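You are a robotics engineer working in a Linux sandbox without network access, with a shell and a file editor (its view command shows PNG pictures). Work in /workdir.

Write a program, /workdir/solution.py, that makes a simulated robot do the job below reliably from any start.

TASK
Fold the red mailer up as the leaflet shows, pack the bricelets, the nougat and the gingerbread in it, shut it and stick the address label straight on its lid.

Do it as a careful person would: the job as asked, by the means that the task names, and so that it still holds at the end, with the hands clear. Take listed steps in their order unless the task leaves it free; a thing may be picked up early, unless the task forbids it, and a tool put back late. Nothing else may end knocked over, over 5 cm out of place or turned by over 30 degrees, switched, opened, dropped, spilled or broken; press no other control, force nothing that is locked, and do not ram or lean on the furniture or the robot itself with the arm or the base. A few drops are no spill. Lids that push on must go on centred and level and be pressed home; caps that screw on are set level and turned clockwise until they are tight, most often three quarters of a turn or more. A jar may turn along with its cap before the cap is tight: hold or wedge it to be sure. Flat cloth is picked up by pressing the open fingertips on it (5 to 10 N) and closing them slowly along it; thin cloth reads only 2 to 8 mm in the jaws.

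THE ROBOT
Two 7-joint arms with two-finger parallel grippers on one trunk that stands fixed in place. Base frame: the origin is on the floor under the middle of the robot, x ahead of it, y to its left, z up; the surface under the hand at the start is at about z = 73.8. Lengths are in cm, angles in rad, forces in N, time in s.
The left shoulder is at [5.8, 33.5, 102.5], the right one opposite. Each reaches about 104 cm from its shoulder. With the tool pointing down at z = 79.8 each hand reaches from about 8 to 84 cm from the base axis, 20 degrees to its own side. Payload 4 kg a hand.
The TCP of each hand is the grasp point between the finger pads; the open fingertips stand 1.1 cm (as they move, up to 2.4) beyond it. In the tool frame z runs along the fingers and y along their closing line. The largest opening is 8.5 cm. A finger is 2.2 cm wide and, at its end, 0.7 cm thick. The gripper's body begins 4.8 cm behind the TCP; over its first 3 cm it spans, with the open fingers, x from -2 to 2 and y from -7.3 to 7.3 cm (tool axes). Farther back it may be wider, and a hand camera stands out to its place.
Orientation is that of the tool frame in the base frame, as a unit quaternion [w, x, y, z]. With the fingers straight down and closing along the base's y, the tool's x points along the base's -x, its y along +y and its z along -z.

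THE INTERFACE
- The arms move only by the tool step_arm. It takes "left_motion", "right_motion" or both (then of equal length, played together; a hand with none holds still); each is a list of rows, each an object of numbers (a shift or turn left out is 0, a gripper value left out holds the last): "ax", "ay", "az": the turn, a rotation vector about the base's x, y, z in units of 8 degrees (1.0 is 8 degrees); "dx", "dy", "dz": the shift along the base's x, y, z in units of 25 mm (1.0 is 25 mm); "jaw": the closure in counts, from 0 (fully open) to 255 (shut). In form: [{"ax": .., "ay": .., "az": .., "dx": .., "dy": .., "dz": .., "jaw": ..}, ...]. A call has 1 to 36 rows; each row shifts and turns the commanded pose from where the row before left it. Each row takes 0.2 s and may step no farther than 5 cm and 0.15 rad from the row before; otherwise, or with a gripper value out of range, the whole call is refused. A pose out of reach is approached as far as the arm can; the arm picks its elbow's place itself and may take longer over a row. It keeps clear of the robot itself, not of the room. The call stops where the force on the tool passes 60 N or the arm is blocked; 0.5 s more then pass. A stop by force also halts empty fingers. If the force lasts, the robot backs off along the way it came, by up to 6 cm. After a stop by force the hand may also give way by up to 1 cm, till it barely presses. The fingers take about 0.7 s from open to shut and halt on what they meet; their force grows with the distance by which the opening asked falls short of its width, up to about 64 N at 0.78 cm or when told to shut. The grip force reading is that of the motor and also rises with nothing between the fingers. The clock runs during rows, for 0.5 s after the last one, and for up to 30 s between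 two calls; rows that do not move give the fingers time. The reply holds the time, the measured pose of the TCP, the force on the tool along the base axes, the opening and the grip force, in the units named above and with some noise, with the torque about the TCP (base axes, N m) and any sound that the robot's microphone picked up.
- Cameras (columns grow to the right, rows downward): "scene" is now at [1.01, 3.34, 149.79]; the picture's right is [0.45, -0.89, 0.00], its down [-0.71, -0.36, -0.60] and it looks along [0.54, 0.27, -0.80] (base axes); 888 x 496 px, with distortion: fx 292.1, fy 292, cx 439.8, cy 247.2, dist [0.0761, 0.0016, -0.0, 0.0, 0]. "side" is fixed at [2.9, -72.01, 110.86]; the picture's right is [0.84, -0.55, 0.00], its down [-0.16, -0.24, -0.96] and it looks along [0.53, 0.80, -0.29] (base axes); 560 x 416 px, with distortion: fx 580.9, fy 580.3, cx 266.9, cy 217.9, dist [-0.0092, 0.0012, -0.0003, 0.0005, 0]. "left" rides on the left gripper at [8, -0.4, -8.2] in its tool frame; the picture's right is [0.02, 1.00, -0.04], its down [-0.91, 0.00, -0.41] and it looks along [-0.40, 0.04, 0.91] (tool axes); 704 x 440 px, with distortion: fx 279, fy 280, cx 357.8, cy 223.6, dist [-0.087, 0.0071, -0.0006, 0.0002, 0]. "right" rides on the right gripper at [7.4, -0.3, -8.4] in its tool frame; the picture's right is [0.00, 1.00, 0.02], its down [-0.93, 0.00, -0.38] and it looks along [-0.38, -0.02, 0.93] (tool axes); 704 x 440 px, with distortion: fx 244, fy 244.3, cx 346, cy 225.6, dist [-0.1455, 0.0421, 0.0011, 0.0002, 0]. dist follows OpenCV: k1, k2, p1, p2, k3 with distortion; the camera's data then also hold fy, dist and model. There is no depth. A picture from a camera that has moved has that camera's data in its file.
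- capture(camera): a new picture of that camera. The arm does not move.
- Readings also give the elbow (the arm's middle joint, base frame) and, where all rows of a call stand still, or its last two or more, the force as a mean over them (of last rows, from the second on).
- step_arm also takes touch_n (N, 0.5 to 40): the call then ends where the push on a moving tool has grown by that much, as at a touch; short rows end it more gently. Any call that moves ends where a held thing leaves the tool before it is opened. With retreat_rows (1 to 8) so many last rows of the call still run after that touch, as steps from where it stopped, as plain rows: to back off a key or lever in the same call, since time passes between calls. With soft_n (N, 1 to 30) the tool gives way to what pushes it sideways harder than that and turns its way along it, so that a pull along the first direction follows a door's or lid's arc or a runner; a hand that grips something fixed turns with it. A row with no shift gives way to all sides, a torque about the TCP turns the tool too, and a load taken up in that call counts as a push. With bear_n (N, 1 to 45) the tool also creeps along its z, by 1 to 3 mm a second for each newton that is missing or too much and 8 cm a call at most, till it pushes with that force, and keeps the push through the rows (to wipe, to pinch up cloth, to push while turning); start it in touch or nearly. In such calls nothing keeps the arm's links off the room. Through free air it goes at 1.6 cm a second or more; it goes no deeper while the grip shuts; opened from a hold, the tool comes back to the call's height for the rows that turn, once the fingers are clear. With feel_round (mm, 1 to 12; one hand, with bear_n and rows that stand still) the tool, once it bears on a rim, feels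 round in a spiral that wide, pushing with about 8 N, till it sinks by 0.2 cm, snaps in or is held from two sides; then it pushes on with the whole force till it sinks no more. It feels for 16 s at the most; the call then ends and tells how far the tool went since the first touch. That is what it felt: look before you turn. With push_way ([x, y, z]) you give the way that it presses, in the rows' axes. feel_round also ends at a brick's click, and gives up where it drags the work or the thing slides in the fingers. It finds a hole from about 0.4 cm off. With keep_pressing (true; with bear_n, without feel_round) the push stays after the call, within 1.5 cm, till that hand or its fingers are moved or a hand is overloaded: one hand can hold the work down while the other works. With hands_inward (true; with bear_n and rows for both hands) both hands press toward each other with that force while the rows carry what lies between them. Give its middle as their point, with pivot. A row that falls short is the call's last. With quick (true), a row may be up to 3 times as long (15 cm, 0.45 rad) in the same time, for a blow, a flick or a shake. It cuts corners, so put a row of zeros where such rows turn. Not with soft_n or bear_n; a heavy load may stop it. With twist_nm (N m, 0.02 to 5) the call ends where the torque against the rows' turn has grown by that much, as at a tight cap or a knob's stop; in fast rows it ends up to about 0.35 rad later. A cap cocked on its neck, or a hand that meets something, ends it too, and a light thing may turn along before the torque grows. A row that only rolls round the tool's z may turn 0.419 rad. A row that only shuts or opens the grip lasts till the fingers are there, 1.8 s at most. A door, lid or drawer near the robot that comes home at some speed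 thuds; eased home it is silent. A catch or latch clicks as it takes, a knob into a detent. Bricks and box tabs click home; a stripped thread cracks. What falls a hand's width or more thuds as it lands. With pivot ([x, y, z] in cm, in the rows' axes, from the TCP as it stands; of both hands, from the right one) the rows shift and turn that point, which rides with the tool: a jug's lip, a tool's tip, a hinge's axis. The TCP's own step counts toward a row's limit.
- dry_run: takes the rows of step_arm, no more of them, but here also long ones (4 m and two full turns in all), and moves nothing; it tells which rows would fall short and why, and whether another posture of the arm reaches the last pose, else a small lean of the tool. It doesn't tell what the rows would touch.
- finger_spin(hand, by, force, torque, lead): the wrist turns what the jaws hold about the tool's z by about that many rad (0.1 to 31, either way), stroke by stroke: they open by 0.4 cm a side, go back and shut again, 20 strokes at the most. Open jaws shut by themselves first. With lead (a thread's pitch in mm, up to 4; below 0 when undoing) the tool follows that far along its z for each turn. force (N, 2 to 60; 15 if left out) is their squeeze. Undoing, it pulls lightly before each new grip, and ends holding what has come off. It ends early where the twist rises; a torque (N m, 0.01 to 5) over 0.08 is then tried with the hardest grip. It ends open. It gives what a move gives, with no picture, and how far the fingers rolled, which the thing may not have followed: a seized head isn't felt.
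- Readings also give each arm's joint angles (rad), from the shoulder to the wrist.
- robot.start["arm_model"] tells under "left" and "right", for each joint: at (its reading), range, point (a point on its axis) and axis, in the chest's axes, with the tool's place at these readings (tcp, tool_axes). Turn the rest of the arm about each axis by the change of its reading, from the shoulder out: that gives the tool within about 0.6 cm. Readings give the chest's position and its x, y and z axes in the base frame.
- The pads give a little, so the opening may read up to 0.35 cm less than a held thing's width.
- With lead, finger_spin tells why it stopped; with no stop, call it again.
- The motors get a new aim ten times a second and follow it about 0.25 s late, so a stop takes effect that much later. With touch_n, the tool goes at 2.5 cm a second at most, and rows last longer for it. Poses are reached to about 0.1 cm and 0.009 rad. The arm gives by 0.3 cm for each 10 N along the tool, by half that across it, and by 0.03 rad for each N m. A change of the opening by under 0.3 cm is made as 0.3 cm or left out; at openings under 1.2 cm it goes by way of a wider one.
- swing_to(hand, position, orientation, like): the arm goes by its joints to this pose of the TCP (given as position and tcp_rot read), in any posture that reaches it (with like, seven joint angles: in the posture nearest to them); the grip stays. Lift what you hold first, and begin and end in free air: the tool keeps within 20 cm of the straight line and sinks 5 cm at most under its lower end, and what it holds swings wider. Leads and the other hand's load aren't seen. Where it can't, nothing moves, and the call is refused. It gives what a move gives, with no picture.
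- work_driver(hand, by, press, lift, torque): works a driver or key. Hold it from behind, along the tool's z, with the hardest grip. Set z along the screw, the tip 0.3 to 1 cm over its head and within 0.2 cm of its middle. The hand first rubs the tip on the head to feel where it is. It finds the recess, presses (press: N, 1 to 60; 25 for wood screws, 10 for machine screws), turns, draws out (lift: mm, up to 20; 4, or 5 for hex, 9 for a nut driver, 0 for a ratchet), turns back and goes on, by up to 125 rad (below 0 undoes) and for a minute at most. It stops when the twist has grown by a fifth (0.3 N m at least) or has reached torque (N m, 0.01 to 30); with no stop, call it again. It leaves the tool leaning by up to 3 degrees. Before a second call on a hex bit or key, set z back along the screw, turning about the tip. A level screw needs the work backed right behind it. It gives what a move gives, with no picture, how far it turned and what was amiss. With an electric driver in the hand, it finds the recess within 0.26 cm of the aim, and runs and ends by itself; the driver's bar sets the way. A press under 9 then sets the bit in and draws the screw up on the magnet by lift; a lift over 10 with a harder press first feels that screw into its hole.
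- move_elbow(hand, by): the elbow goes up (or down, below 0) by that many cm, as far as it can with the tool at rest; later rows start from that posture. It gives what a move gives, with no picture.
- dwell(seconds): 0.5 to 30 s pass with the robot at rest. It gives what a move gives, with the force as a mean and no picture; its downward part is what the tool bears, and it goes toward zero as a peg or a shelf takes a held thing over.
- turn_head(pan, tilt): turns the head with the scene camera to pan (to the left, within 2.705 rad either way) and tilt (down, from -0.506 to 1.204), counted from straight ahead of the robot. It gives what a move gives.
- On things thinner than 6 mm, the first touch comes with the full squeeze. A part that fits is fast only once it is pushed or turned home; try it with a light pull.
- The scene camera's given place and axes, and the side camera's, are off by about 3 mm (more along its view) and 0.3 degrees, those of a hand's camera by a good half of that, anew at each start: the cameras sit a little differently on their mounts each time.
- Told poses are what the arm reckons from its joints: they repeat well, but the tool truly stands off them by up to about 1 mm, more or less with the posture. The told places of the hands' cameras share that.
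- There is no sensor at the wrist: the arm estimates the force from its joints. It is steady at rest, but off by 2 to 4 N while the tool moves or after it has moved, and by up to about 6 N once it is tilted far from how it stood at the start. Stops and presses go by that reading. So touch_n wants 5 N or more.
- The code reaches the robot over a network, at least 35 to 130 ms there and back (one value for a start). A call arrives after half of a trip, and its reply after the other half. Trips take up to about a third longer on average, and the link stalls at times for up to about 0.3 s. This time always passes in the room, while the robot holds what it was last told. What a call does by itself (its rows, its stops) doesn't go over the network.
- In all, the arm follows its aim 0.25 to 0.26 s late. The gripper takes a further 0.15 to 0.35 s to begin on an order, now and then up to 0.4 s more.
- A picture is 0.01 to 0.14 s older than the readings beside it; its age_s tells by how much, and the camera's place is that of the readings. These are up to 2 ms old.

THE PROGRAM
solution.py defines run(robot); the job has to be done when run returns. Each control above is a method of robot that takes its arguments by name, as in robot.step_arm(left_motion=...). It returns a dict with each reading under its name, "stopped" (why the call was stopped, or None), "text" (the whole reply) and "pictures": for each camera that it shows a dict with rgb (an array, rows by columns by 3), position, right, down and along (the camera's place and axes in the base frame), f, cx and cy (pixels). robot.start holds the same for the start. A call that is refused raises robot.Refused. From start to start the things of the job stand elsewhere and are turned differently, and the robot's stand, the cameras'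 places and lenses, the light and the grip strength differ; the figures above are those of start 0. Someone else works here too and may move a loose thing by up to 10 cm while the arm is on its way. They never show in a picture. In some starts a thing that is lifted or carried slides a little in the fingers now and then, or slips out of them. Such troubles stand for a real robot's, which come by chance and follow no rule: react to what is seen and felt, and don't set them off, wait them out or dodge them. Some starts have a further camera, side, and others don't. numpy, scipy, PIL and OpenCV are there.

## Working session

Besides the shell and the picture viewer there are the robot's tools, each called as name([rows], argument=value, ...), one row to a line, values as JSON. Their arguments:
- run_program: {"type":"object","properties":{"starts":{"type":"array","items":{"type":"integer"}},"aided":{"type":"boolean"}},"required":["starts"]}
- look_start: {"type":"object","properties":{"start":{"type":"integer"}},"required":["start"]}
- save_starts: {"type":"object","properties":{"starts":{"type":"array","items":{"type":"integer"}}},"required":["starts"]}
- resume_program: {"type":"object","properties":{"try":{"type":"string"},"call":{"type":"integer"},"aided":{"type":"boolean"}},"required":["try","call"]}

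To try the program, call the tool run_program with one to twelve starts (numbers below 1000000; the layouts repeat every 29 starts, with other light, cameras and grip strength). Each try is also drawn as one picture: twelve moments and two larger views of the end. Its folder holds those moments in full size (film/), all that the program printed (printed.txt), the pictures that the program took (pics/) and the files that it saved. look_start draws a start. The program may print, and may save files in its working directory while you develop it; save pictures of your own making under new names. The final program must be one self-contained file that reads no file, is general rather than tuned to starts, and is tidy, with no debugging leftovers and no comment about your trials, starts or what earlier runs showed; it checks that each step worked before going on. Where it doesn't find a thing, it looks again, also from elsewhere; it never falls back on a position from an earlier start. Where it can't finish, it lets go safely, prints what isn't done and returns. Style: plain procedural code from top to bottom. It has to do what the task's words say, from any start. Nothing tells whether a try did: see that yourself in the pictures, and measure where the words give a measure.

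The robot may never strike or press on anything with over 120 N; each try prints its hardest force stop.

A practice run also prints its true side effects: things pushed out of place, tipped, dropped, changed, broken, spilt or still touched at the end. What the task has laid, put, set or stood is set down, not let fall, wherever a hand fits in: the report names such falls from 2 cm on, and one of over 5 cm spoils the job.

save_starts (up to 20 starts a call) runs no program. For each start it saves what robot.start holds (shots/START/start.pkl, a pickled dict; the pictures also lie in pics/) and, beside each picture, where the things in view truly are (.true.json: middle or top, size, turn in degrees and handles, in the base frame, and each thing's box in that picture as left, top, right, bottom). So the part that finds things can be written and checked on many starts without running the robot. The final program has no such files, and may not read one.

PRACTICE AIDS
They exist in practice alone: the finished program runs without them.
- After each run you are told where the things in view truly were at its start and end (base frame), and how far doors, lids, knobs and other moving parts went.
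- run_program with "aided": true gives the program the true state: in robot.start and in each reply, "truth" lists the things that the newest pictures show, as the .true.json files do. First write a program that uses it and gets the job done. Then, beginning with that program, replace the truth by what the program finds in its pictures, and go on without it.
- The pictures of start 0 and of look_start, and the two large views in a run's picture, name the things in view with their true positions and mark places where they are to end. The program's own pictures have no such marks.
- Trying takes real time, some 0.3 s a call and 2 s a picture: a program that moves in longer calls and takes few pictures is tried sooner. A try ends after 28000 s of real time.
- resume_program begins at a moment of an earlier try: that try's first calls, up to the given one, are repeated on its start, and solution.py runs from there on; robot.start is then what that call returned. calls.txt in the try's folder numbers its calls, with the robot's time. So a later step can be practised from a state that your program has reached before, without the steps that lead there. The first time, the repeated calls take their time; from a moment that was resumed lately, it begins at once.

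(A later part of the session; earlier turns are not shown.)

run_program(starts=[116,118,0,123,117,153,158,159,162,163], aided=true)

```text
start 116: the program ran to its end; ended at 959 s after 525 calls; force stops 0; side effects: none; picture: runs/077_start116/film.png
truly, at the start (base frame, cm): red mailer middle [41.3, 10.6, 73.9], turned -86.0 degrees; bricelets middle [34.7, -22.1, 74.6], turned -73.0 degrees; red mailer inside top [41.7, 10.7, 74.0], turned -86.0 degrees; nougat middle [46.8, -25.9, 74.6], turned 56.0 degrees; gingerbread middle [57.8, -21.2, 74.6], turned 56.0 degrees; address label middle [48.0, 40.5, 81.3], turned -64.0 degrees; red mailer right inner wall middle [42.6, -9.9, 73.9], turned to 0.0 degrees (shut 90.0, open 0.0); red mailer right wall top middle [42.4, -6.1, 73.9], turned to 0.0 degrees (shut 90.0, open 0.0); red mailer left outer wall middle [40.4, 23.6, 73.9], turned to -0.0 degrees (shut 90.0, open 0.0); red mailer right outer wall middle [42.1, -2.3, 73.9], turned to -0.0 degrees (shut 90.0, open 0.0); red mailer left wall top middle [40.2, 27.4, 73.9], turned to 0.0 degrees (shut 90.0, open 0.0); red mailer right back ear middle [51.3, -0.5, 73.9], turned to 0.0 degrees (shut 90.0, open 0.0); red mailer left back ear middle [49.8, 22.9, 73.9], turned to 0.0 degrees (shut 90.0, open 0.0); red mailer left front ear middle [31.3, 21.7, 73.9], turned to -0.0 degrees (shut 90.0, open 0.0); red mailer left inner wall middle [40.0, 31.1, 73.9], turned to 0.0 degrees (shut 90.0, open 0.0); red mailer back wall middle [50.7, 11.2, 73.9], turned to -0.0 degrees (shut 90.0, open 0.0)
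truly, at the end (base frame, cm): red mailer middle [53.2, 6.0, 73.9], turned -90.0 degrees; bricelets middle [53.8, 6.1, 74.8], turned 90.0 degrees; red mailer inside top [53.6, 6.0, 74.0], turned -90.0 degrees; nougat middle [53.3, 6.2, 76.5], turned 90.0 degrees; gingerbread middle [53.1, 6.2, 78.1], turned 90.0 degrees; address label middle [53.3, 3.9, 81.0], turned -90.0 degrees; red mailer left wall top middle [53.2, 15.1, 81.1], turned to 89.3 degrees (shut 90.0, open 0.0); red mailer left front ear middle [49.9, 15.1, 77.3], turned to 89.5 degrees (shut 90.0, open 0.0); red mailer left lid wing middle [53.2, 14.1, 78.2], turned to 98.1 degrees (shut 90.0, open 0.0); red mailer left outer wall middle [53.1, 15.3, 77.5], turned to 89.7 degrees (shut 90.0, open 0.0); red mailer left inner wall middle [53.2, 14.8, 77.5], turned to 90.9 degrees (shut 90.0, open 0.0); red mailer left back ear middle [56.3, 15.1, 77.3], turned to 89.5 degrees (shut 90.0, open 0.0); red mailer lid middle [53.3, 6.0, 80.9], turned to 91.4 degrees (shut 90.0, open 0.0); red mailer front wall middle [47.3, 5.9, 77.4], turned to 89.4 degrees (shut 90.0, open 0.0); red mailer tuck flap middle [47.6, 5.9, 77.4], turned to 88.2 degrees (shut 90.0, open 0.0); red mailer back wall middle [59.0, 6.0, 77.5], turned to 90.6 degrees (shut 90.0, open 0.0)
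truly, parts that move: red mailer right inner wall turns from 90 (shut) to 0 (open) degrees: 0 at the start, -0.2 to 103.7 on the way, 90.7 at the end; red mailer right wall top turns from 90 (shut) to 0 (open) degrees: 0 at the start, -0.1 to 103.1 on the way, 88.7 at the end; red mailer left outer wall turns from 90 (shut) to 0 (open) degrees: -0 at the start, -0.7 to 90.4 on the way, 89.7 at the end; red mailer right outer wall turns from 90 (shut) to 0 (open) degrees: -0 at the start, -3.9 to 90.3 on the way, 89.6 at the end; red mailer left wall top turns from 90 (shut) to 0 (open) degrees: 0 at the start, -0.1 to 103.9 on the way, 89.3 at the end; red mailer right back ear turns from 90 (shut) to 0 (open) degrees: 0 at the start, -38 to 169.3 on the way, 89.5 at the end; red mailer left back ear turns from 90 (shut) to 0 (open) degrees: 0 at the start, -38 to 163.2 on the way, 89.5 at the end; red mailer left front ear turns from 90 (shut) to 0 (open) degrees: -0 at the start, -0 to 157.7 on the way, 89.5 at the end
The mailer is folded, packed, shut and labelled.

start 118: the program ran to its end; ended at 914 s after 510 calls; force stops 0; side effects: none; picture: runs/077_start118/film.png
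truly, at the start (base frame, cm): red mailer middle [49.1, -9.3, 75.0], turned -109.0 degrees; bricelets middle [42.6, -31.4, 76.0], turned 1.0 degrees; red mailer inside top [49.5, -9.4, 75.1], turned -109.0 degrees; nougat middle [59.8, -35.7, 75.7], turned 103.0 degrees; gingerbread middle [70.1, -37.6, 75.7], turned -128.0 degrees; address label middle [47.0, 33.5, 82.4], turned -98.0 degrees; red mailer right inner wall middle [42.4, -28.8, 75.0], turned to -0.1 degrees (shut 90.0, open 0.0); red mailer right wall top middle [43.7, -25.2, 75.0], turned to -0.1 degrees (shut 90.0, open 0.0); red mailer left front ear middle [44.1, 4.8, 75.0], turned to -0.0 degrees (shut 90.0, open 0.0); red mailer right outer wall middle [44.9, -21.6, 75.0], turned to 0.1 degrees (shut 90.0, open 0.0); red mailer front wall middle [40.2, -6.3, 75.0], turned to 0.0 degrees (shut 90.0, open 0.0); red mailer right back ear middle [54.1, -23.4, 75.0], turned to 0.0 degrees (shut 90.0, open 0.0); red mailer right front ear middle [36.5, -17.4, 75.0], turned to 0.0 degrees (shut 90.0, open 0.0); red mailer left outer wall middle [53.3, 2.9, 75.0], turned to 0.0 degrees (shut 90.0, open 0.0); red mailer left wall top middle [54.5, 6.6, 75.0], turned to -0.0 degrees (shut 90.0, open 0.0); red mailer right lid wing middle [63.3, -26.0, 75.0], turned to 0.0 degrees (shut 90.0, open 0.0)
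truly, at the end (base frame, cm): red mailer middle [55.3, -3.5, 75.0], turned -91.0 degrees; bricelets middle [56.1, -3.5, 76.0], turned 89.0 degrees; red mailer inside top [55.7, -3.5, 75.1], turned -91.0 degrees; nougat middle [55.6, -3.5, 77.6], turned -92.0 degrees; gingerbread middle [55.2, -3.4, 79.2], turned -91.0 degrees; address label middle [55.8, -5.6, 82.1], turned -90.0 degrees; red mailer left wall top middle [55.4, 5.6, 82.2], turned to 88.2 degrees (shut 90.0, open 0.0); red mailer left front ear middle [52.2, 5.7, 78.5], turned to 89.5 degrees (shut 90.0, open 0.0); red mailer left lid wing middle [55.5, 4.8, 79.3], turned to 95.5 degrees (shut 90.0, open 0.0); red mailer left outer wall middle [55.4, 5.9, 78.6], turned to 89.6 degrees (shut 90.0, open 0.0); red mailer left inner wall middle [55.4, 5.4, 78.7], turned to 91.2 degrees (shut 90.0, open 0.0); red mailer left back ear middle [58.6, 5.6, 78.4], turned to 89.5 degrees (shut 90.0, open 0.0); red mailer lid middle [55.4, -3.5, 82.0], turned to 91.5 degrees (shut 90.0, open 0.0); red mailer front wall middle [49.5, -3.4, 78.6], turned to 89.4 degrees (shut 90.0, open 0.0); red mailer tuck flap middle [49.7, -3.4, 78.5], turned to 88.1 degrees (shut 90.0, open 0.0); red mailer back wall middle [61.1, -3.5, 78.6], turned to 90.6 degrees (shut 90.0, open 0.0)
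truly, parts that move: red mailer right inner wall turns from 90 (shut) to 0 (open) degrees: -0.1 at the start, -0.1 to 92.3 on the way, 91.6 at the end; red mailer right wall top turns from 90 (shut) to 0 (open) degrees: -0.1 at the start, -0.2 to 104 on the way, 88.5 at the end; red mailer left front ear turns from 90 (shut) to 0 (open) degrees: -0 at the start, -0 to 160.8 on the way, 89.5 at the end; red mailer right outer wall turns from 90 (shut) to 0 (open) degrees: 0.1 at the start, -0.4 to 90.3 on the way, 89.7 at the end; red mailer front wall turns from 90 (shut) to 0 (open) degrees: 0 at the start, -35.8 to 125.1 on the way, 89.4 at the end; red mailer right back ear turns from 90 (shut) to 0 (open) degrees: 0 at the start, -28.5 to 161.8 on the way, 89.5 at the end; red mailer right front ear turns from 90 (shut) to 0 (open) degrees: 0 at the start, 0 to 162 on the way, 89.5 at the end; red mailer left outer wall turns from 90 (shut) to 0 (open) degrees: 0 at the start, -4.7 to 90.3 on the way, 89.6 at the end
The mailer is folded, packed, shut and labelled.

start 0: the program ran to its end; ended at 971 s after 520 calls; force stops 0; side effects: none; picture: runs/077_start0/film.png
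truly, at the start (base frame, cm): red mailer middle [41.3, 10.6, 73.9], turned -86.0 degrees; bricelets middle [34.7, -22.1, 74.6], turned -73.0 degrees; red mailer inside top [41.7, 10.7, 74.0], turned -86.0 degrees; nougat middle [46.8, -25.9, 74.6], turned 56.0 degrees; gingerbread middle [57.8, -21.2, 74.6], turned 56.0 degrees; address label middle [48.0, 40.5, 81.3], turned -64.0 degrees; red mailer left back ear middle [49.8, 22.9, 73.9], turned to 0.0 degrees (shut 90.0, open 0.0); red mailer left outer wall middle [40.4, 23.6, 73.9], turned to -0.0 degrees (shut 90.0, open 0.0); red mailer left wall top middle [40.2, 27.4, 73.9], turned to 0.0 degrees (shut 90.0, open 0.0); red mailer left lid wing middle [59.4, 23.1, 73.9], turned to 0.0 degrees (shut 90.0, open 0.0); red mailer left inner wall middle [40.0, 31.1, 73.9], turned to 0.0 degrees (shut 90.0, open 0.0); label feeder middle [51.4, 42.2, 77.5], turned -64.0 degrees; red mailer back wall middle [50.7, 11.2, 73.9], turned to -0.0 degrees (shut 90.0, open 0.0); red mailer right inner wall middle [42.6, -9.9, 73.9], turned to 0.0 degrees (shut 90.0, open 0.0); red mailer lid middle [60.0, 11.8, 73.9], turned to 0.0 degrees (shut 90.0, open 0.0); red mailer right wall top middle [42.4, -6.1, 73.9], turned to 0.0 degrees (shut 90.0, open 0.0)
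truly, at the end (base frame, cm): red mailer middle [52.4, 4.9, 73.9], turned -92.0 degrees; bricelets middle [53.3, 4.8, 74.8], turned 87.0 degrees; red mailer inside top [52.8, 4.9, 74.0], turned -92.0 degrees; nougat middle [52.7, 4.8, 76.5], turned 88.0 degrees; gingerbread middle [52.5, 4.7, 78.1], turned 88.0 degrees; address label middle [52.6, 2.9, 81.0], turned -91.0 degrees; red mailer left wall top middle [52.7, 14.0, 81.1], turned to 88.9 degrees (shut 90.0, open 0.0); red mailer left front ear middle [49.4, 14.1, 77.3], turned to 89.5 degrees (shut 90.0, open 0.0); red mailer left lid wing middle [52.7, 13.1, 78.2], turned to 95.9 degrees (shut 90.0, open 0.0); red mailer left outer wall middle [52.7, 14.2, 77.5], turned to 89.7 degrees (shut 90.0, open 0.0); red mailer left inner wall middle [52.7, 13.8, 77.5], turned to 91.3 degrees (shut 90.0, open 0.0); red mailer left back ear middle [55.9, 13.9, 77.3], turned to 89.5 degrees (shut 90.0, open 0.0); red mailer lid middle [52.5, 4.9, 80.9], turned to 91.5 degrees (shut 90.0, open 0.0); red mailer front wall middle [46.5, 5.1, 77.4], turned to 89.4 degrees (shut 90.0, open 0.0); red mailer tuck flap middle [46.8, 5.1, 77.4], turned to 88.1 degrees (shut 90.0, open 0.0); red mailer back wall middle [58.2, 4.7, 77.5], turned to 90.6 degrees (shut 90.0, open 0.0)
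truly, parts that move: red mailer left back ear turns from 90 (shut) to 0 (open) degrees: 0 at the start, -39.8 to 161.4 on the way, 89.5 at the end; red mailer left outer wall turns from 90 (shut) to 0 (open) degrees: -0 at the start, -0.5 to 90.3 on the way, 89.7 at the end; red mailer left wall top turns from 90 (shut) to 0 (open) degrees: 0 at the start, -0.1 to 103.9 on the way, 88.9 at the end; red mailer left lid wing turns from 90 (shut) to 0 (open) degrees: 0 at the start, 0 to 168 on the way, 95.9 at the end; red mailer left inner wall turns from 90 (shut) to 0 (open) degrees: 0 at the start, 0 to 102.7 on the way, 91.3 at the end; red mailer back wall turns from 90 (shut) to 0 (open) degrees: -0 at the start, -0 to 155.4 on the way, 90.6 at the end; red mailer right inner wall turns from 90 (shut) to 0 (open) degrees: 0 at the start, 0 to 98.4 on the way, 91 at the end; red mailer lid turns from 90 (shut) to 0 (open) degrees: 0 at the start, -13.5 to 91.5 on the way, 91.5 at the end
The mailer is folded, packed, shut and labelled.

start 123: the program ran to its end; ended at 954 s after 476 calls; force stops 0; side effects: none; picture: runs/077_start123/film.png
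truly, at the start (base frame, cm): red mailer middle [53.3, 5.5, 73.1], turned -114.0 degrees; bricelets middle [50.4, -33.8, 73.9], turned 142.0 degrees; red mailer inside top [53.7, 5.4, 73.2], turned -114.0 degrees; nougat middle [60.8, -28.5, 73.8], turned -87.0 degrees; gingerbread middle [70.1, -24.7, 73.8], turned -76.0 degrees; address label middle [61.4, 40.5, 80.5], turned -92.0 degrees; red mailer left front ear middle [49.6, 20.0, 73.1], turned to -0.0 degrees (shut 90.0, open 0.0); red mailer left outer wall middle [58.6, 17.4, 73.1], turned to -0.0 degrees (shut 90.0, open 0.0); red mailer left wall top middle [60.1, 20.9, 73.1], turned to 0.0 degrees (shut 90.0, open 0.0); red mailer left inner wall middle [61.7, 24.3, 73.1], turned to 0.0 degrees (shut 90.0, open 0.0); red mailer front wall middle [44.7, 9.4, 73.1], turned to 0.0 degrees (shut 90.0, open 0.0); red mailer left back ear middle [66.5, 12.4, 73.1], turned to 0.0 degrees (shut 90.0, open 0.0); red mailer right inner wall middle [44.9, -13.2, 73.1], turned to 0.0 degrees (shut 90.0, open 0.0); label feeder middle [65.2, 40.3, 76.8], turned -92.0 degrees; red mailer right wall top middle [46.5, -9.8, 73.1], turned to 0.0 degrees (shut 90.0, open 0.0); red mailer back wall middle [61.9, 1.7, 73.1], turned to -0.0 degrees (shut 90.0, open 0.0)
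truly, at the end (base frame, cm): red mailer middle [53.2, 4.0, 73.1], turned -93.0 degrees; bricelets middle [53.5, 3.8, 74.1], turned -94.0 degrees; red mailer inside top [53.6, 3.9, 73.2], turned -93.0 degrees; nougat middle [52.8, 4.0, 75.7], turned 87.0 degrees; gingerbread middle [52.6, 4.0, 77.2], turned 87.0 degrees; address label middle [53.4, 1.8, 80.2], turned -93.0 degrees; red mailer left wall top middle [53.6, 13.1, 80.3], turned to 88.4 degrees (shut 90.0, open 0.0); red mailer left front ear middle [50.3, 13.2, 76.6], turned to 89.5 degrees (shut 90.0, open 0.0); red mailer left lid wing middle [53.6, 12.1, 77.4], turned to 96.6 degrees (shut 90.0, open 0.0); red mailer left outer wall middle [53.6, 13.3, 76.7], turned to 89.7 degrees (shut 90.0, open 0.0); red mailer left inner wall middle [53.6, 12.8, 76.8], turned to 91.8 degrees (shut 90.0, open 0.0); red mailer left back ear middle [56.8, 12.9, 76.5], turned to 89.5 degrees (shut 90.0, open 0.0); red mailer lid middle [53.2, 4.0, 80.1], turned to 91.5 degrees (shut 90.0, open 0.0); red mailer front wall middle [47.3, 4.2, 76.7], turned to 89.4 degrees (shut 90.0, open 0.0); red mailer tuck flap middle [47.5, 4.2, 76.6], turned to 88.2 degrees (shut 90.0, open 0.0); red mailer back wall middle [59.0, 3.7, 76.7], turned to 90.6 degrees (shut 90.0, open 0.0)
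truly, parts that move: red mailer left front ear turns from 90 (shut) to 0 (open) degrees: -0 at the start, -0 to 158.8 on the way, 89.5 at the end; red mailer left outer wall turns from 90 (shut) to 0 (open) degrees: -0 at the start, -0.4 to 90.4 on the way, 89.7 at the end; red mailer left wall top turns from 90 (shut) to 0 (open) degrees: 0 at the start, -0.1 to 103.7 on the way, 88.4 at the end; red mailer left inner wall turns from 90 (shut) to 0 (open) degrees: 0 at the start, 0 to 103.6 on the way, 91.8 at the end; red mailer front wall turns from 90 (shut) to 0 (open) degrees: 0 at the start, -34.3 to 126.2 on the way, 89.4 at the end; red mailer left back ear turns from 90 (shut) to 0 (open) degrees: 0 at the start, -33.9 to 163.3 on the way, 89.5 at the end; red mailer right inner wall turns from 90 (shut) to 0 (open) degrees: 0 at the start, 0 to 102.3 on the way, 91.6 at the end; red mailer right wall top turns from 90 (shut) to 0 (open) degrees: 0 at the start, 0 to 103.1 on the way, 88 at the end
The mailer is folded, packed, shut and labelled.

start 117: the program ran to its end; ended at 987 s after 535 calls; force stops 0; side effects: none; picture: runs/077_start117/film.png
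truly, at the start (base frame, cm): red mailer middle [50.9, 1.7, 74.2], turned -77.0 degrees; bricelets middle [46.6, -37.8, 75.0], turned 49.0 degrees; red mailer inside top [51.3, 1.8, 74.3], turned -77.0 degrees; nougat middle [56.7, -30.3, 74.9], turned 131.0 degrees; gingerbread middle [70.6, -25.8, 74.9], turned 1.0 degrees; address label middle [56.0, 34.0, 81.6], turned -114.0 degrees; red mailer left outer wall middle [47.9, 14.3, 74.2], turned to -0.0 degrees (shut 90.0, open 0.0); red mailer left front ear middle [39.1, 11.0, 74.2], turned to -0.0 degrees (shut 90.0, open 0.0); red mailer right inner wall middle [55.6, -18.3, 74.2], turned to 0.0 degrees (shut 90.0, open 0.0); red mailer left wall top middle [47.0, 18.0, 74.2], turned to 0.0 degrees (shut 90.0, open 0.0); red mailer right wall top middle [54.7, -14.6, 74.2], turned to 0.0 degrees (shut 90.0, open 0.0); red mailer front wall middle [41.7, -0.5, 74.2], turned to 0.0 degrees (shut 90.0, open 0.0); red mailer left inner wall middle [46.2, 21.7, 74.2], turned to 0.0 degrees (shut 90.0, open 0.0); red mailer right front ear middle [44.5, -11.8, 74.2], turned to -0.0 degrees (shut 90.0, open 0.0); red mailer left back ear middle [57.2, 15.2, 74.2], turned to 0.0 degrees (shut 90.0, open 0.0); red mailer right outer wall middle [53.8, -10.9, 74.2], turned to -0.0 degrees (shut 90.0, open 0.0)
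truly, at the end (base frame, cm): red mailer middle [55.4, -5.0, 74.2], turned -90.0 degrees; bricelets middle [56.1, -5.3, 75.2], turned 90.0 degrees; red mailer inside top [55.8, -5.0, 74.3], turned -90.0 degrees; nougat middle [55.4, -5.1, 76.8], turned -91.0 degrees; gingerbread middle [55.4, -5.2, 78.4], turned 89.0 degrees; address label middle [55.6, -7.0, 81.3], turned -90.0 degrees; red mailer left wall top middle [55.4, 4.1, 81.4], turned to 88.1 degrees (shut 90.0, open 0.0); red mailer left front ear middle [52.2, 4.1, 77.7], turned to 89.5 degrees (shut 90.0, open 0.0); red mailer left lid wing middle [55.5, 3.2, 78.5], turned to 95.9 degrees (shut 90.0, open 0.0); red mailer left outer wall middle [55.4, 4.3, 77.8], turned to 89.6 degrees (shut 90.0, open 0.0); red mailer left inner wall middle [55.4, 3.8, 77.9], turned to 91.3 degrees (shut 90.0, open 0.0); red mailer lid middle [55.4, -5.0, 81.2], turned to 91.5 degrees (shut 90.0, open 0.0); red mailer left back ear middle [58.6, 4.1, 77.6], turned to 89.5 degrees (shut 90.0, open 0.0); red mailer front wall middle [49.5, -5.0, 77.8], turned to 89.4 degrees (shut 90.0, open 0.0); red mailer tuck flap middle [49.7, -5.0, 77.7], turned to 88.1 degrees (shut 90.0, open 0.0); red mailer back wall middle [61.2, -5.1, 77.8], turned to 90.6 degrees (shut 90.0, open 0.0)
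truly, parts that move: red mailer left outer wall turns from 90 (shut) to 0 (open) degrees: -0 at the start, -4.3 to 90.3 on the way, 89.6 at the end; red mailer left front ear turns from 90 (shut) to 0 (open) degrees: -0 at the start, -0 to 159.1 on the way, 89.5 at the end; red mailer right inner wall turns from 90 (shut) to 0 (open) degrees: 0 at the start, 0 to 103.7 on the way, 91.1 at the end; red mailer left wall top turns from 90 (shut) to 0 (open) degrees: 0 at the start, 0 to 103 on the way, 88.1 at the end; red mailer right wall top turns from 90 (shut) to 0 (open) degrees: 0 at the start, -0.2 to 104 on the way, 89.1 at the end; red mailer front wall turns from 90 (shut) to 0 (open) degrees: 0 at the start, -36.4 to 126.5 on the way, 89.4 at the end; red mailer left inner wall turns from 90 (shut) to 0 (open) degrees: 0 at the start, 0 to 106.4 on the way, 91.3 at the end; red mailer right front ear turns from 90 (shut) to 0 (open) degrees: -0 at the start, -0 to 160.1 on the way, 89.5 at the end
The mailer is folded, packed, shut and labelled.

start 153: the program ran to its end; ended at 782 s after 413 calls; force stops 0; side effects: none; picture: runs/077_start153/film.png
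truly, at the start (base frame, cm): red mailer middle [42.6, -8.3, 75.1], turned -80.0 degrees; bricelets middle [38.1, -42.1, 75.8], turned -103.0 degrees; red mailer inside top [43.0, -8.2, 75.2], turned -80.0 degrees; nougat middle [46.1, -43.3, 75.7], turned -84.0 degrees; gingerbread middle [58.6, -38.0, 75.8], turned -58.0 degrees; address label middle [40.2, 30.2, 82.5], turned -58.0 degrees; red mailer right inner wall middle [46.2, -28.5, 75.1], turned to 0.0 degrees (shut 90.0, open 0.0); red mailer right wall top middle [45.5, -24.8, 75.1], turned to 0.0 degrees (shut 90.0, open 0.0); red mailer right outer wall middle [44.9, -21.0, 75.1], turned to -0.0 degrees (shut 90.0, open 0.0); red mailer right back ear middle [53.8, -18.2, 75.1], turned to 0.0 degrees (shut 90.0, open 0.0); red mailer right front ear middle [35.5, -21.5, 75.1], turned to -0.0 degrees (shut 90.0, open 0.0); red mailer left back ear middle [49.7, 4.9, 75.1], turned to 0.0 degrees (shut 90.0, open 0.0); red mailer left lid wing middle [59.2, 6.1, 75.1], turned to 0.0 degrees (shut 90.0, open 0.0); red mailer back wall middle [51.9, -6.6, 75.1], turned to -0.0 degrees (shut 90.0, open 0.0); red mailer lid middle [61.1, -5.0, 75.1], turned to 0.0 degrees (shut 90.0, open 0.0); red mailer left outer wall middle [40.3, 4.5, 75.1], turned to -0.0 degrees (shut 90.0, open 0.0)
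truly, at the end (base frame, cm): red mailer middle [54.6, -5.4, 75.1], turned -90.0 degrees; bricelets middle [55.1, -5.4, 76.0], turned -88.0 degrees; red mailer inside top [55.0, -5.4, 75.2], turned -90.0 degrees; nougat middle [54.4, -5.4, 77.6], turned 91.0 degrees; gingerbread middle [54.2, -5.3, 79.1], turned 92.0 degrees; address label middle [55.1, -7.5, 82.2], turned -88.0 degrees; red mailer left wall top middle [54.7, 3.8, 82.3], turned to 89.0 degrees (shut 90.0, open 0.0); red mailer left lid wing middle [54.7, 2.9, 79.3], turned to 95.4 degrees (shut 90.0, open 0.0); red mailer left front ear middle [51.4, 3.8, 78.5], turned to 89.5 degrees (shut 90.0, open 0.0); red mailer left outer wall middle [54.7, 4.0, 78.7], turned to 89.6 degrees (shut 90.0, open 0.0); red mailer left inner wall middle [54.7, 3.5, 78.7], turned to 90.4 degrees (shut 90.0, open 0.0); red mailer left back ear middle [57.9, 3.7, 78.5], turned to 89.5 degrees (shut 90.0, open 0.0); red mailer lid middle [54.7, -5.4, 82.1], turned to 91.4 degrees (shut 90.0, open 0.0); red mailer front wall middle [48.8, -5.4, 78.6], turned to 89.4 degrees (shut 90.0, open 0.0); red mailer tuck flap middle [49.0, -5.4, 78.5], turned to 88.2 degrees (shut 90.0, open 0.0); red mailer back wall middle [60.5, -5.4, 78.7], turned to 90.6 degrees (shut 90.0, open 0.0)
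truly, parts that move: red mailer right inner wall turns from 90 (shut) to 0 (open) degrees: 0 at the start, 0 to 104.5 on the way, 90.1 at the end; red mailer right wall top turns from 90 (shut) to 0 (open) degrees: 0 at the start, -0.1 to 103.8 on the way, 90.1 at the end; red mailer right outer wall turns from 90 (shut) to 0 (open) degrees: -0 at the start, -0.5 to 90.3 on the way, 89.7 at the end; red mailer right back ear turns from 90 (shut) to 0 (open) degrees: 0 at the start, -43.7 to 161.5 on the way, 89.5 at the end; red mailer right front ear turns from 90 (shut) to 0 (open) degrees: -0 at the start, -0 to 162.2 on the way, 89.5 at the end; red mailer left back ear turns from 90 (shut) to 0 (open) degrees: 0 at the start, -43.7 to 165.6 on the way, 89.5 at the end; red mailer left lid wing turns from 90 (shut) to 0 (open) degrees: 0 at the start, 0 to 167 on the way, 95.4 at the end; red mailer back wall turns from 90 (shut) to 0 (open) degrees: -0 at the start, -0 to 156.3 on the way, 90.6 at the end
The mailer is folded, packed, shut and labelled.

start 158: the program ran to its end; ended at 763 s after 402 calls; force stops 0; side effects: none; picture: runs/077_start158/film.png
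truly, at the start (base frame, cm): red mailer middle [53.5, -1.5, 73.4], turned -100.0 degrees; bricelets middle [46.3, -40.3, 74.1], turned -103.0 degrees; red mailer inside top [53.9, -1.6, 73.5], turned -100.0 degrees; nougat middle [58.0, -40.5, 74.1], turned -82.0 degrees; gingerbread middle [67.9, -38.0, 74.1], turned -99.0 degrees; address label middle [64.1, 33.5, 80.8], turned -68.0 degrees; red mailer right inner wall middle [49.8, -21.7, 73.4], turned to 0.0 degrees (shut 90.0, open 0.0); red mailer left front ear middle [46.5, 11.7, 73.4], turned to -0.0 degrees (shut 90.0, open 0.0); red mailer right wall top middle [50.5, -18.0, 73.4], turned to 0.0 degrees (shut 90.0, open 0.0); red mailer front wall middle [44.2, 0.2, 73.4], turned to 0.0 degrees (shut 90.0, open 0.0); red mailer left outer wall middle [55.8, 11.2, 73.4], turned to -0.0 degrees (shut 90.0, open 0.0); red mailer right outer wall middle [51.2, -14.2, 73.4], turned to -0.0 degrees (shut 90.0, open 0.0); red mailer left wall top middle [56.5, 15.0, 73.4], turned to 0.0 degrees (shut 90.0, open 0.0); red mailer right front ear middle [42.3, -11.4, 73.4], turned to -0.0 degrees (shut 90.0, open 0.0); red mailer left inner wall middle [57.2, 18.7, 73.4], turned to 0.0 degrees (shut 90.0, open 0.0); red mailer right back ear middle [60.6, -14.7, 73.4], turned to 0.0 degrees (shut 90.0, open 0.0)
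truly, at the end (base frame, cm): red mailer middle [54.5, -2.0, 73.4], turned -92.0 degrees; bricelets middle [55.1, -1.9, 74.3], turned -93.0 degrees; red mailer inside top [54.9, -2.0, 73.5], turned -92.0 degrees; nougat middle [54.4, -1.9, 76.0], turned 87.0 degrees; gingerbread middle [54.7, -2.0, 77.7], turned -92.0 degrees; address label middle [54.7, -4.1, 80.5], turned -92.0 degrees; red mailer left wall top middle [54.9, 7.1, 80.6], turned to 88.2 degrees (shut 90.0, open 0.0); red mailer left lid wing middle [54.9, 6.2, 77.6], turned to 96.7 degrees (shut 90.0, open 0.0); red mailer left outer wall middle [54.9, 7.4, 77.0], turned to 89.6 degrees (shut 90.0, open 0.0); red mailer left inner wall middle [54.9, 6.9, 77.0], turned to 91.3 degrees (shut 90.0, open 0.0); red mailer left front ear middle [51.6, 7.3, 76.8], turned to 89.5 degrees (shut 90.0, open 0.0); red mailer left back ear middle [58.1, 7.0, 76.8], turned to 89.5 degrees (shut 90.0, open 0.0); red mailer lid middle [54.6, -2.0, 80.4], turned to 91.5 degrees (shut 90.0, open 0.0); red mailer front wall middle [48.6, -1.7, 76.9], turned to 89.4 degrees (shut 90.0, open 0.0); red mailer tuck flap middle [48.9, -1.8, 76.9], turned to 88.1 degrees (shut 90.0, open 0.0); red mailer back wall middle [60.3, -2.2, 77.0], turned to 90.6 degrees (shut 90.0, open 0.0)
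truly, parts that move: red mailer right inner wall turns from 90 (shut) to 0 (open) degrees: 0 at the start, 0 to 102.7 on the way, 90.9 at the end; red mailer left front ear turns from 90 (shut) to 0 (open) degrees: -0 at the start, -0 to 161.6 on the way, 89.5 at the end; red mailer right wall top turns from 90 (shut) to 0 (open) degrees: 0 at the start, -0.2 to 100.9 on the way, 89.3 at the end; red mailer front wall turns from 90 (shut) to 0 (open) degrees: 0 at the start, -36.5 to 127.7 on the way, 89.4 at the end; red mailer left outer wall turns from 90 (shut) to 0 (open) degrees: -0 at the start, -3.9 to 90.3 on the way, 89.6 at the end; red mailer right outer wall turns from 90 (shut) to 0 (open) degrees: -0 at the start, -0.4 to 90.3 on the way, 89.7 at the end; red mailer left wall top turns from 90 (shut) to 0 (open) degrees: 0 at the start, 0 to 100.9 on the way, 88.2 at the end; red mailer right front ear turns from 90 (shut) to 0 (open) degrees: -0 at the start, -0 to 163 on the way, 89.5 at the end
The mailer is folded, packed, shut and labelled.

start 159: the program ran to its end; ended at 843 s after 456 calls; force stops 0; side effects: none; picture: runs/077_start159/film.png
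truly, at the start (base frame, cm): red mailer middle [48.5, -14.8, 74.7], turned -71.0 degrees; bricelets middle [39.4, -47.5, 75.4], turned -137.0 degrees; red mailer inside top [48.9, -14.7, 74.8], turned -71.0 degrees; nougat middle [51.4, -49.0, 75.4], turned -92.0 degrees; gingerbread middle [59.1, -43.1, 75.4], turned -108.0 degrees; address label middle [53.8, 22.5, 82.1], turned -80.0 degrees; red mailer left wall top middle [43.1, 1.1, 74.7], turned to 0.0 degrees (shut 90.0, open 0.0); red mailer left inner wall middle [41.9, 4.7, 74.7], turned to 0.0 degrees (shut 90.0, open 0.0); red mailer left outer wall middle [44.3, -2.5, 74.7], turned to -0.0 degrees (shut 90.0, open 0.0); red mailer left front ear middle [35.9, -6.7, 74.7], turned to -0.0 degrees (shut 90.0, open 0.0); red mailer left back ear middle [53.5, -0.7, 74.7], turned to 0.0 degrees (shut 90.0, open 0.0); red mailer front wall middle [39.6, -17.8, 74.7], turned to 0.0 degrees (shut 90.0, open 0.0); red mailer back wall middle [57.4, -11.8, 74.7], turned to -0.0 degrees (shut 90.0, open 0.0); red mailer right inner wall middle [55.1, -34.3, 74.7], turned to 0.0 degrees (shut 90.0, open 0.0); red mailer left lid wing middle [62.7, 1.9, 74.7], turned to 0.0 degrees (shut 90.0, open 0.0); label feeder middle [57.5, 23.1, 78.3], turned -80.0 degrees
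truly, at the end (base frame, cm): red mailer middle [51.0, -13.7, 74.7], turned -89.0 degrees; bricelets middle [51.6, -13.5, 75.6], turned -89.0 degrees; red mailer inside top [51.4, -13.6, 74.8], turned -89.0 degrees; nougat middle [50.9, -13.6, 77.3], turned -89.0 degrees; gingerbread middle [50.7, -13.6, 78.9], turned -89.0 degrees; address label middle [51.4, -15.9, 81.8], turned -89.0 degrees; red mailer left wall top middle [50.8, -4.5, 81.9], turned to 88.6 degrees (shut 90.0, open 0.0); red mailer left front ear middle [47.6, -4.6, 78.1], turned to 89.5 degrees (shut 90.0, open 0.0); red mailer left lid wing middle [50.9, -5.5, 79.0], turned to 97.6 degrees (shut 90.0, open 0.0); red mailer left outer wall middle [50.8, -4.3, 78.3], turned to 89.6 degrees (shut 90.0, open 0.0); red mailer left inner wall middle [50.8, -4.8, 78.3], turned to 90.8 degrees (shut 90.0, open 0.0); red mailer left back ear middle [54.0, -4.5, 78.1], turned to 89.5 degrees (shut 90.0, open 0.0); red mailer lid middle [51.0, -13.7, 81.7], turned to 91.4 degrees (shut 90.0, open 0.0); red mailer front wall middle [45.1, -13.8, 78.2], turned to 89.4 degrees (shut 90.0, open 0.0); red mailer tuck flap middle [45.3, -13.8, 78.2], turned to 88.2 degrees (shut 90.0, open 0.0); red mailer right wall top middle [51.2, -22.8, 81.9], turned to 88.4 degrees (shut 90.0, open 0.0)
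truly, parts that move: red mailer left wall top turns from 90 (shut) to 0 (open) degrees: 0 at the start, 0 to 103.5 on the way, 88.6 at the end; red mailer left inner wall turns from 90 (shut) to 0 (open) degrees: 0 at the start, 0 to 107.4 on the way, 90.8 at the end; red mailer left outer wall turns from 90 (shut) to 0 (open) degrees: -0 at the start, -4.2 to 90.4 on the way, 89.6 at the end; red mailer left front ear turns from 90 (shut) to 0 (open) degrees: -0 at the start, -0 to 161.4 on the way, 89.5 at the end; red mailer left back ear turns from 90 (shut) to 0 (open) degrees: 0 at the start, -42.8 to 166.4 on the way, 89.5 at the end; red mailer front wall turns from 90 (shut) to 0 (open) degrees: 0 at the start, -35.8 to 127.4 on the way, 89.4 at the end; red mailer back wall turns from 90 (shut) to 0 (open) degrees: -0 at the start, -1.9 to 156.4 on the way, 90.6 at the end; red mailer right inner wall turns from 90 (shut) to 0 (open) degrees: 0 at the start, 0 to 106.9 on the way, 91.8 at the end
The mailer is folded, packed, shut and labelled.

start 162: the program ran to its end; ended at 759 s after 411 calls; force stops 0; side effects: none; picture: runs/077_start162/film.png
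truly, at the start (base frame, cm): red mailer middle [40.7, 2.6, 75.0], turned -105.0 degrees; bricelets middle [39.1, -36.7, 75.7], turned -114.0 degrees; red mailer inside top [41.1, 2.5, 75.1], turned -105.0 degrees; nougat middle [48.1, -38.5, 75.7], turned -103.0 degrees; gingerbread middle [58.3, -36.9, 75.6], turned -155.0 degrees; address label middle [51.2, 36.4, 82.4], turned -98.0 degrees; red mailer left back ear middle [52.6, 11.5, 75.0], turned to 0.0 degrees (shut 90.0, open 0.0); red mailer left lid wing middle [61.8, 8.7, 75.0], turned to 0.0 degrees (shut 90.0, open 0.0); red mailer left outer wall middle [43.9, 15.1, 75.0], turned to -0.0 degrees (shut 90.0, open 0.0); red mailer left wall top middle [44.9, 18.8, 75.0], turned to 0.0 degrees (shut 90.0, open 0.0); red mailer back wall middle [49.8, 0.2, 75.0], turned to -0.0 degrees (shut 90.0, open 0.0); red mailer left inner wall middle [45.9, 22.5, 75.0], turned to 0.0 degrees (shut 90.0, open 0.0); red mailer lid middle [58.8, -2.2, 75.0], turned to 0.0 degrees (shut 90.0, open 0.0); red mailer left front ear middle [34.6, 16.2, 75.0], turned to -0.0 degrees (shut 90.0, open 0.0); label feeder middle [54.9, 35.8, 78.6], turned -98.0 degrees; red mailer right inner wall middle [35.5, -17.3, 75.0], turned to 0.0 degrees (shut 90.0, open 0.0)
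truly, at the end (base frame, cm): red mailer middle [54.2, -0.3, 75.0], turned -92.0 degrees; bricelets middle [54.9, -0.3, 75.9], turned -92.0 degrees; red mailer inside top [54.6, -0.3, 75.1], turned -92.0 degrees; nougat middle [54.2, -0.2, 77.6], turned -91.0 degrees; gingerbread middle [54.0, -0.2, 79.1], turned -92.0 degrees; address label middle [54.3, -2.1, 82.1], turned -91.0 degrees; red mailer left wall top middle [54.5, 8.9, 82.2], turned to 88.3 degrees (shut 90.0, open 0.0); red mailer left front ear middle [51.2, 8.9, 78.5], turned to 89.5 degrees (shut 90.0, open 0.0); red mailer left lid wing middle [54.5, 7.9, 79.3], turned to 96.8 degrees (shut 90.0, open 0.0); red mailer left outer wall middle [54.5, 9.1, 78.6], turned to 89.6 degrees (shut 90.0, open 0.0); red mailer left inner wall middle [54.5, 8.6, 78.7], turned to 91.1 degrees (shut 90.0, open 0.0); red mailer left back ear middle [57.7, 8.7, 78.4], turned to 89.5 degrees (shut 90.0, open 0.0); red mailer lid middle [54.2, -0.3, 82.0], turned to 91.4 degrees (shut 90.0, open 0.0); red mailer front wall middle [48.3, -0.1, 78.6], turned to 89.4 degrees (shut 90.0, open 0.0); red mailer tuck flap middle [48.5, -0.1, 78.5], turned to 88.2 degrees (shut 90.0, open 0.0); red mailer back wall middle [60.0, -0.5, 78.6], turned to 90.6 degrees (shut 90.0, open 0.0)
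truly, parts that move: red mailer left back ear turns from 90 (shut) to 0 (open) degrees: 0 at the start, -41.6 to 168.8 on the way, 89.5 at the end; red mailer left lid wing turns from 90 (shut) to 0 (open) degrees: 0 at the start, 0 to 169.4 on the way, 96.8 at the end; red mailer left outer wall turns from 90 (shut) to 0 (open) degrees: -0 at the start, -3.9 to 90.3 on the way, 89.6 at the end; red mailer left wall top turns from 90 (shut) to 0 (open) degrees: 0 at the start, 0 to 101.5 on the way, 88.3 at the end; red mailer back wall turns from 90 (shut) to 0 (open) degrees: -0 at the start, -0 to 156 on the way, 90.6 at the end; red mailer left inner wall turns from 90 (shut) to 0 (open) degrees: 0 at the start, -0.1 to 106 on the way, 91.1 at the end; red mailer lid turns from 90 (shut) to 0 (open) degrees: 0 at the start, -13.8 to 91.5 on the way, 91.4 at the end; red mailer left front ear turns from 90 (shut) to 0 (open) degrees: -0 at the start, -0 to 159.5 on the way, 89.5 at the end
The mailer is folded, packed, shut and labelled.

start 163: the program ran to its end; ended at 843 s after 448 calls; force stops 0; side effects: none; picture: runs/077_start163/film.png
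truly, at the start (base frame, cm): red mailer middle [39.2, 6.4, 74.6], turned -72.0 degrees; bricelets middle [33.9, -32.7, 75.4], turned -110.0 degrees; red mailer inside top [39.6, 6.6, 74.7], turned -72.0 degrees; nougat middle [46.4, -36.7, 75.4], turned -69.0 degrees; gingerbread middle [57.5, -27.5, 75.4], turned 111.0 degrees; address label middle [44.7, 40.0, 82.1], turned -108.0 degrees; red mailer back wall middle [48.2, 9.4, 74.6], turned to -0.0 degrees (shut 90.0, open 0.0); red mailer left back ear middle [44.4, 20.5, 74.6], turned to 0.0 degrees (shut 90.0, open 0.0); red mailer lid middle [57.1, 12.3, 74.6], turned to 0.0 degrees (shut 90.0, open 0.0); red mailer right back ear middle [51.7, -1.8, 74.6], turned to 0.0 degrees (shut 90.0, open 0.0); red mailer left outer wall middle [35.2, 18.7, 74.6], turned to -0.0 degrees (shut 90.0, open 0.0); red mailer right outer wall middle [43.2, -5.9, 74.6], turned to -0.0 degrees (shut 90.0, open 0.0); red mailer front wall middle [30.3, 3.5, 74.6], turned to 0.0 degrees (shut 90.0, open 0.0); red mailer left lid wing middle [53.6, 23.0, 74.6], turned to 0.0 degrees (shut 90.0, open 0.0); red mailer right lid wing middle [60.6, 1.6, 74.6], turned to 0.0 degrees (shut 90.0, open 0.0); red mailer left wall top middle [34.0, 22.4, 74.6], turned to 0.0 degrees (shut 90.0, open 0.0)
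truly, at the end (base frame, cm): red mailer middle [53.9, 2.5, 74.6], turned -93.0 degrees; bricelets middle [54.2, 2.3, 75.6], turned -92.0 degrees; red mailer inside top [54.3, 2.5, 74.7], turned -93.0 degrees; nougat middle [53.8, 2.5, 77.3], turned 86.0 degrees; gingerbread middle [53.6, 2.5, 78.9], turned -94.0 degrees; address label middle [54.2, 0.4, 81.8], turned -93.0 degrees; red mailer left wall top middle [54.4, 11.6, 81.9], turned to 88.3 degrees (shut 90.0, open 0.0); red mailer left front ear middle [51.1, 11.8, 78.1], turned to 89.5 degrees (shut 90.0, open 0.0); red mailer left lid wing middle [54.4, 10.7, 78.9], turned to 95.6 degrees (shut 90.0, open 0.0); red mailer left outer wall middle [54.4, 11.9, 78.3], turned to 89.7 degrees (shut 90.0, open 0.0); red mailer left inner wall middle [54.4, 11.4, 78.3], turned to 91.8 degrees (shut 90.0, open 0.0); red mailer left back ear middle [57.6, 11.4, 78.1], turned to 89.5 degrees (shut 90.0, open 0.0); red mailer lid middle [53.9, 2.5, 81.6], turned to 91.5 degrees (shut 90.0, open 0.0); red mailer front wall middle [48.0, 2.8, 78.2], turned to 89.4 degrees (shut 90.0, open 0.0); red mailer tuck flap middle [48.2, 2.8, 78.1], turned to 88.1 degrees (shut 90.0, open 0.0); red mailer back wall middle [59.7, 2.2, 78.3], turned to 90.6 degrees (shut 90.0, open 0.0)
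truly, parts that move: red mailer back wall turns from 90 (shut) to 0 (open) degrees: -0 at the start, -0 to 155.9 on the way, 90.6 at the end; red mailer left back ear turns from 90 (shut) to 0 (open) degrees: 0 at the start, -40.7 to 160.6 on the way, 89.5 at the end; red mailer lid turns from 90 (shut) to 0 (open) degrees: 0 at the start, -12.9 to 91.5 on the way, 91.5 at the end; red mailer right back ear turns from 90 (shut) to 0 (open) degrees: 0 at the start, -40.7 to 167.9 on the way, 89.5 at the end; red mailer left outer wall turns from 90 (shut) to 0 (open) degrees: -0 at the start, -0.6 to 90.3 on the way, 89.7 at the end; red mailer right outer wall turns from 90 (shut) to 0 (open) degrees: -0 at the start, -4 to 90.2 on the way, 89.7 at the end; red mailer front wall turns from 90 (shut) to 0 (open) degrees: 0 at the start, -37.7 to 127.4 on the way, 89.4 at the end; red mailer left lid wing turns from 90 (shut) to 0 (open) degrees: 0 at the start, 0 to 166.9 on the way, 95.6 at the end
The mailer is folded, packed, shut and labelled.
```

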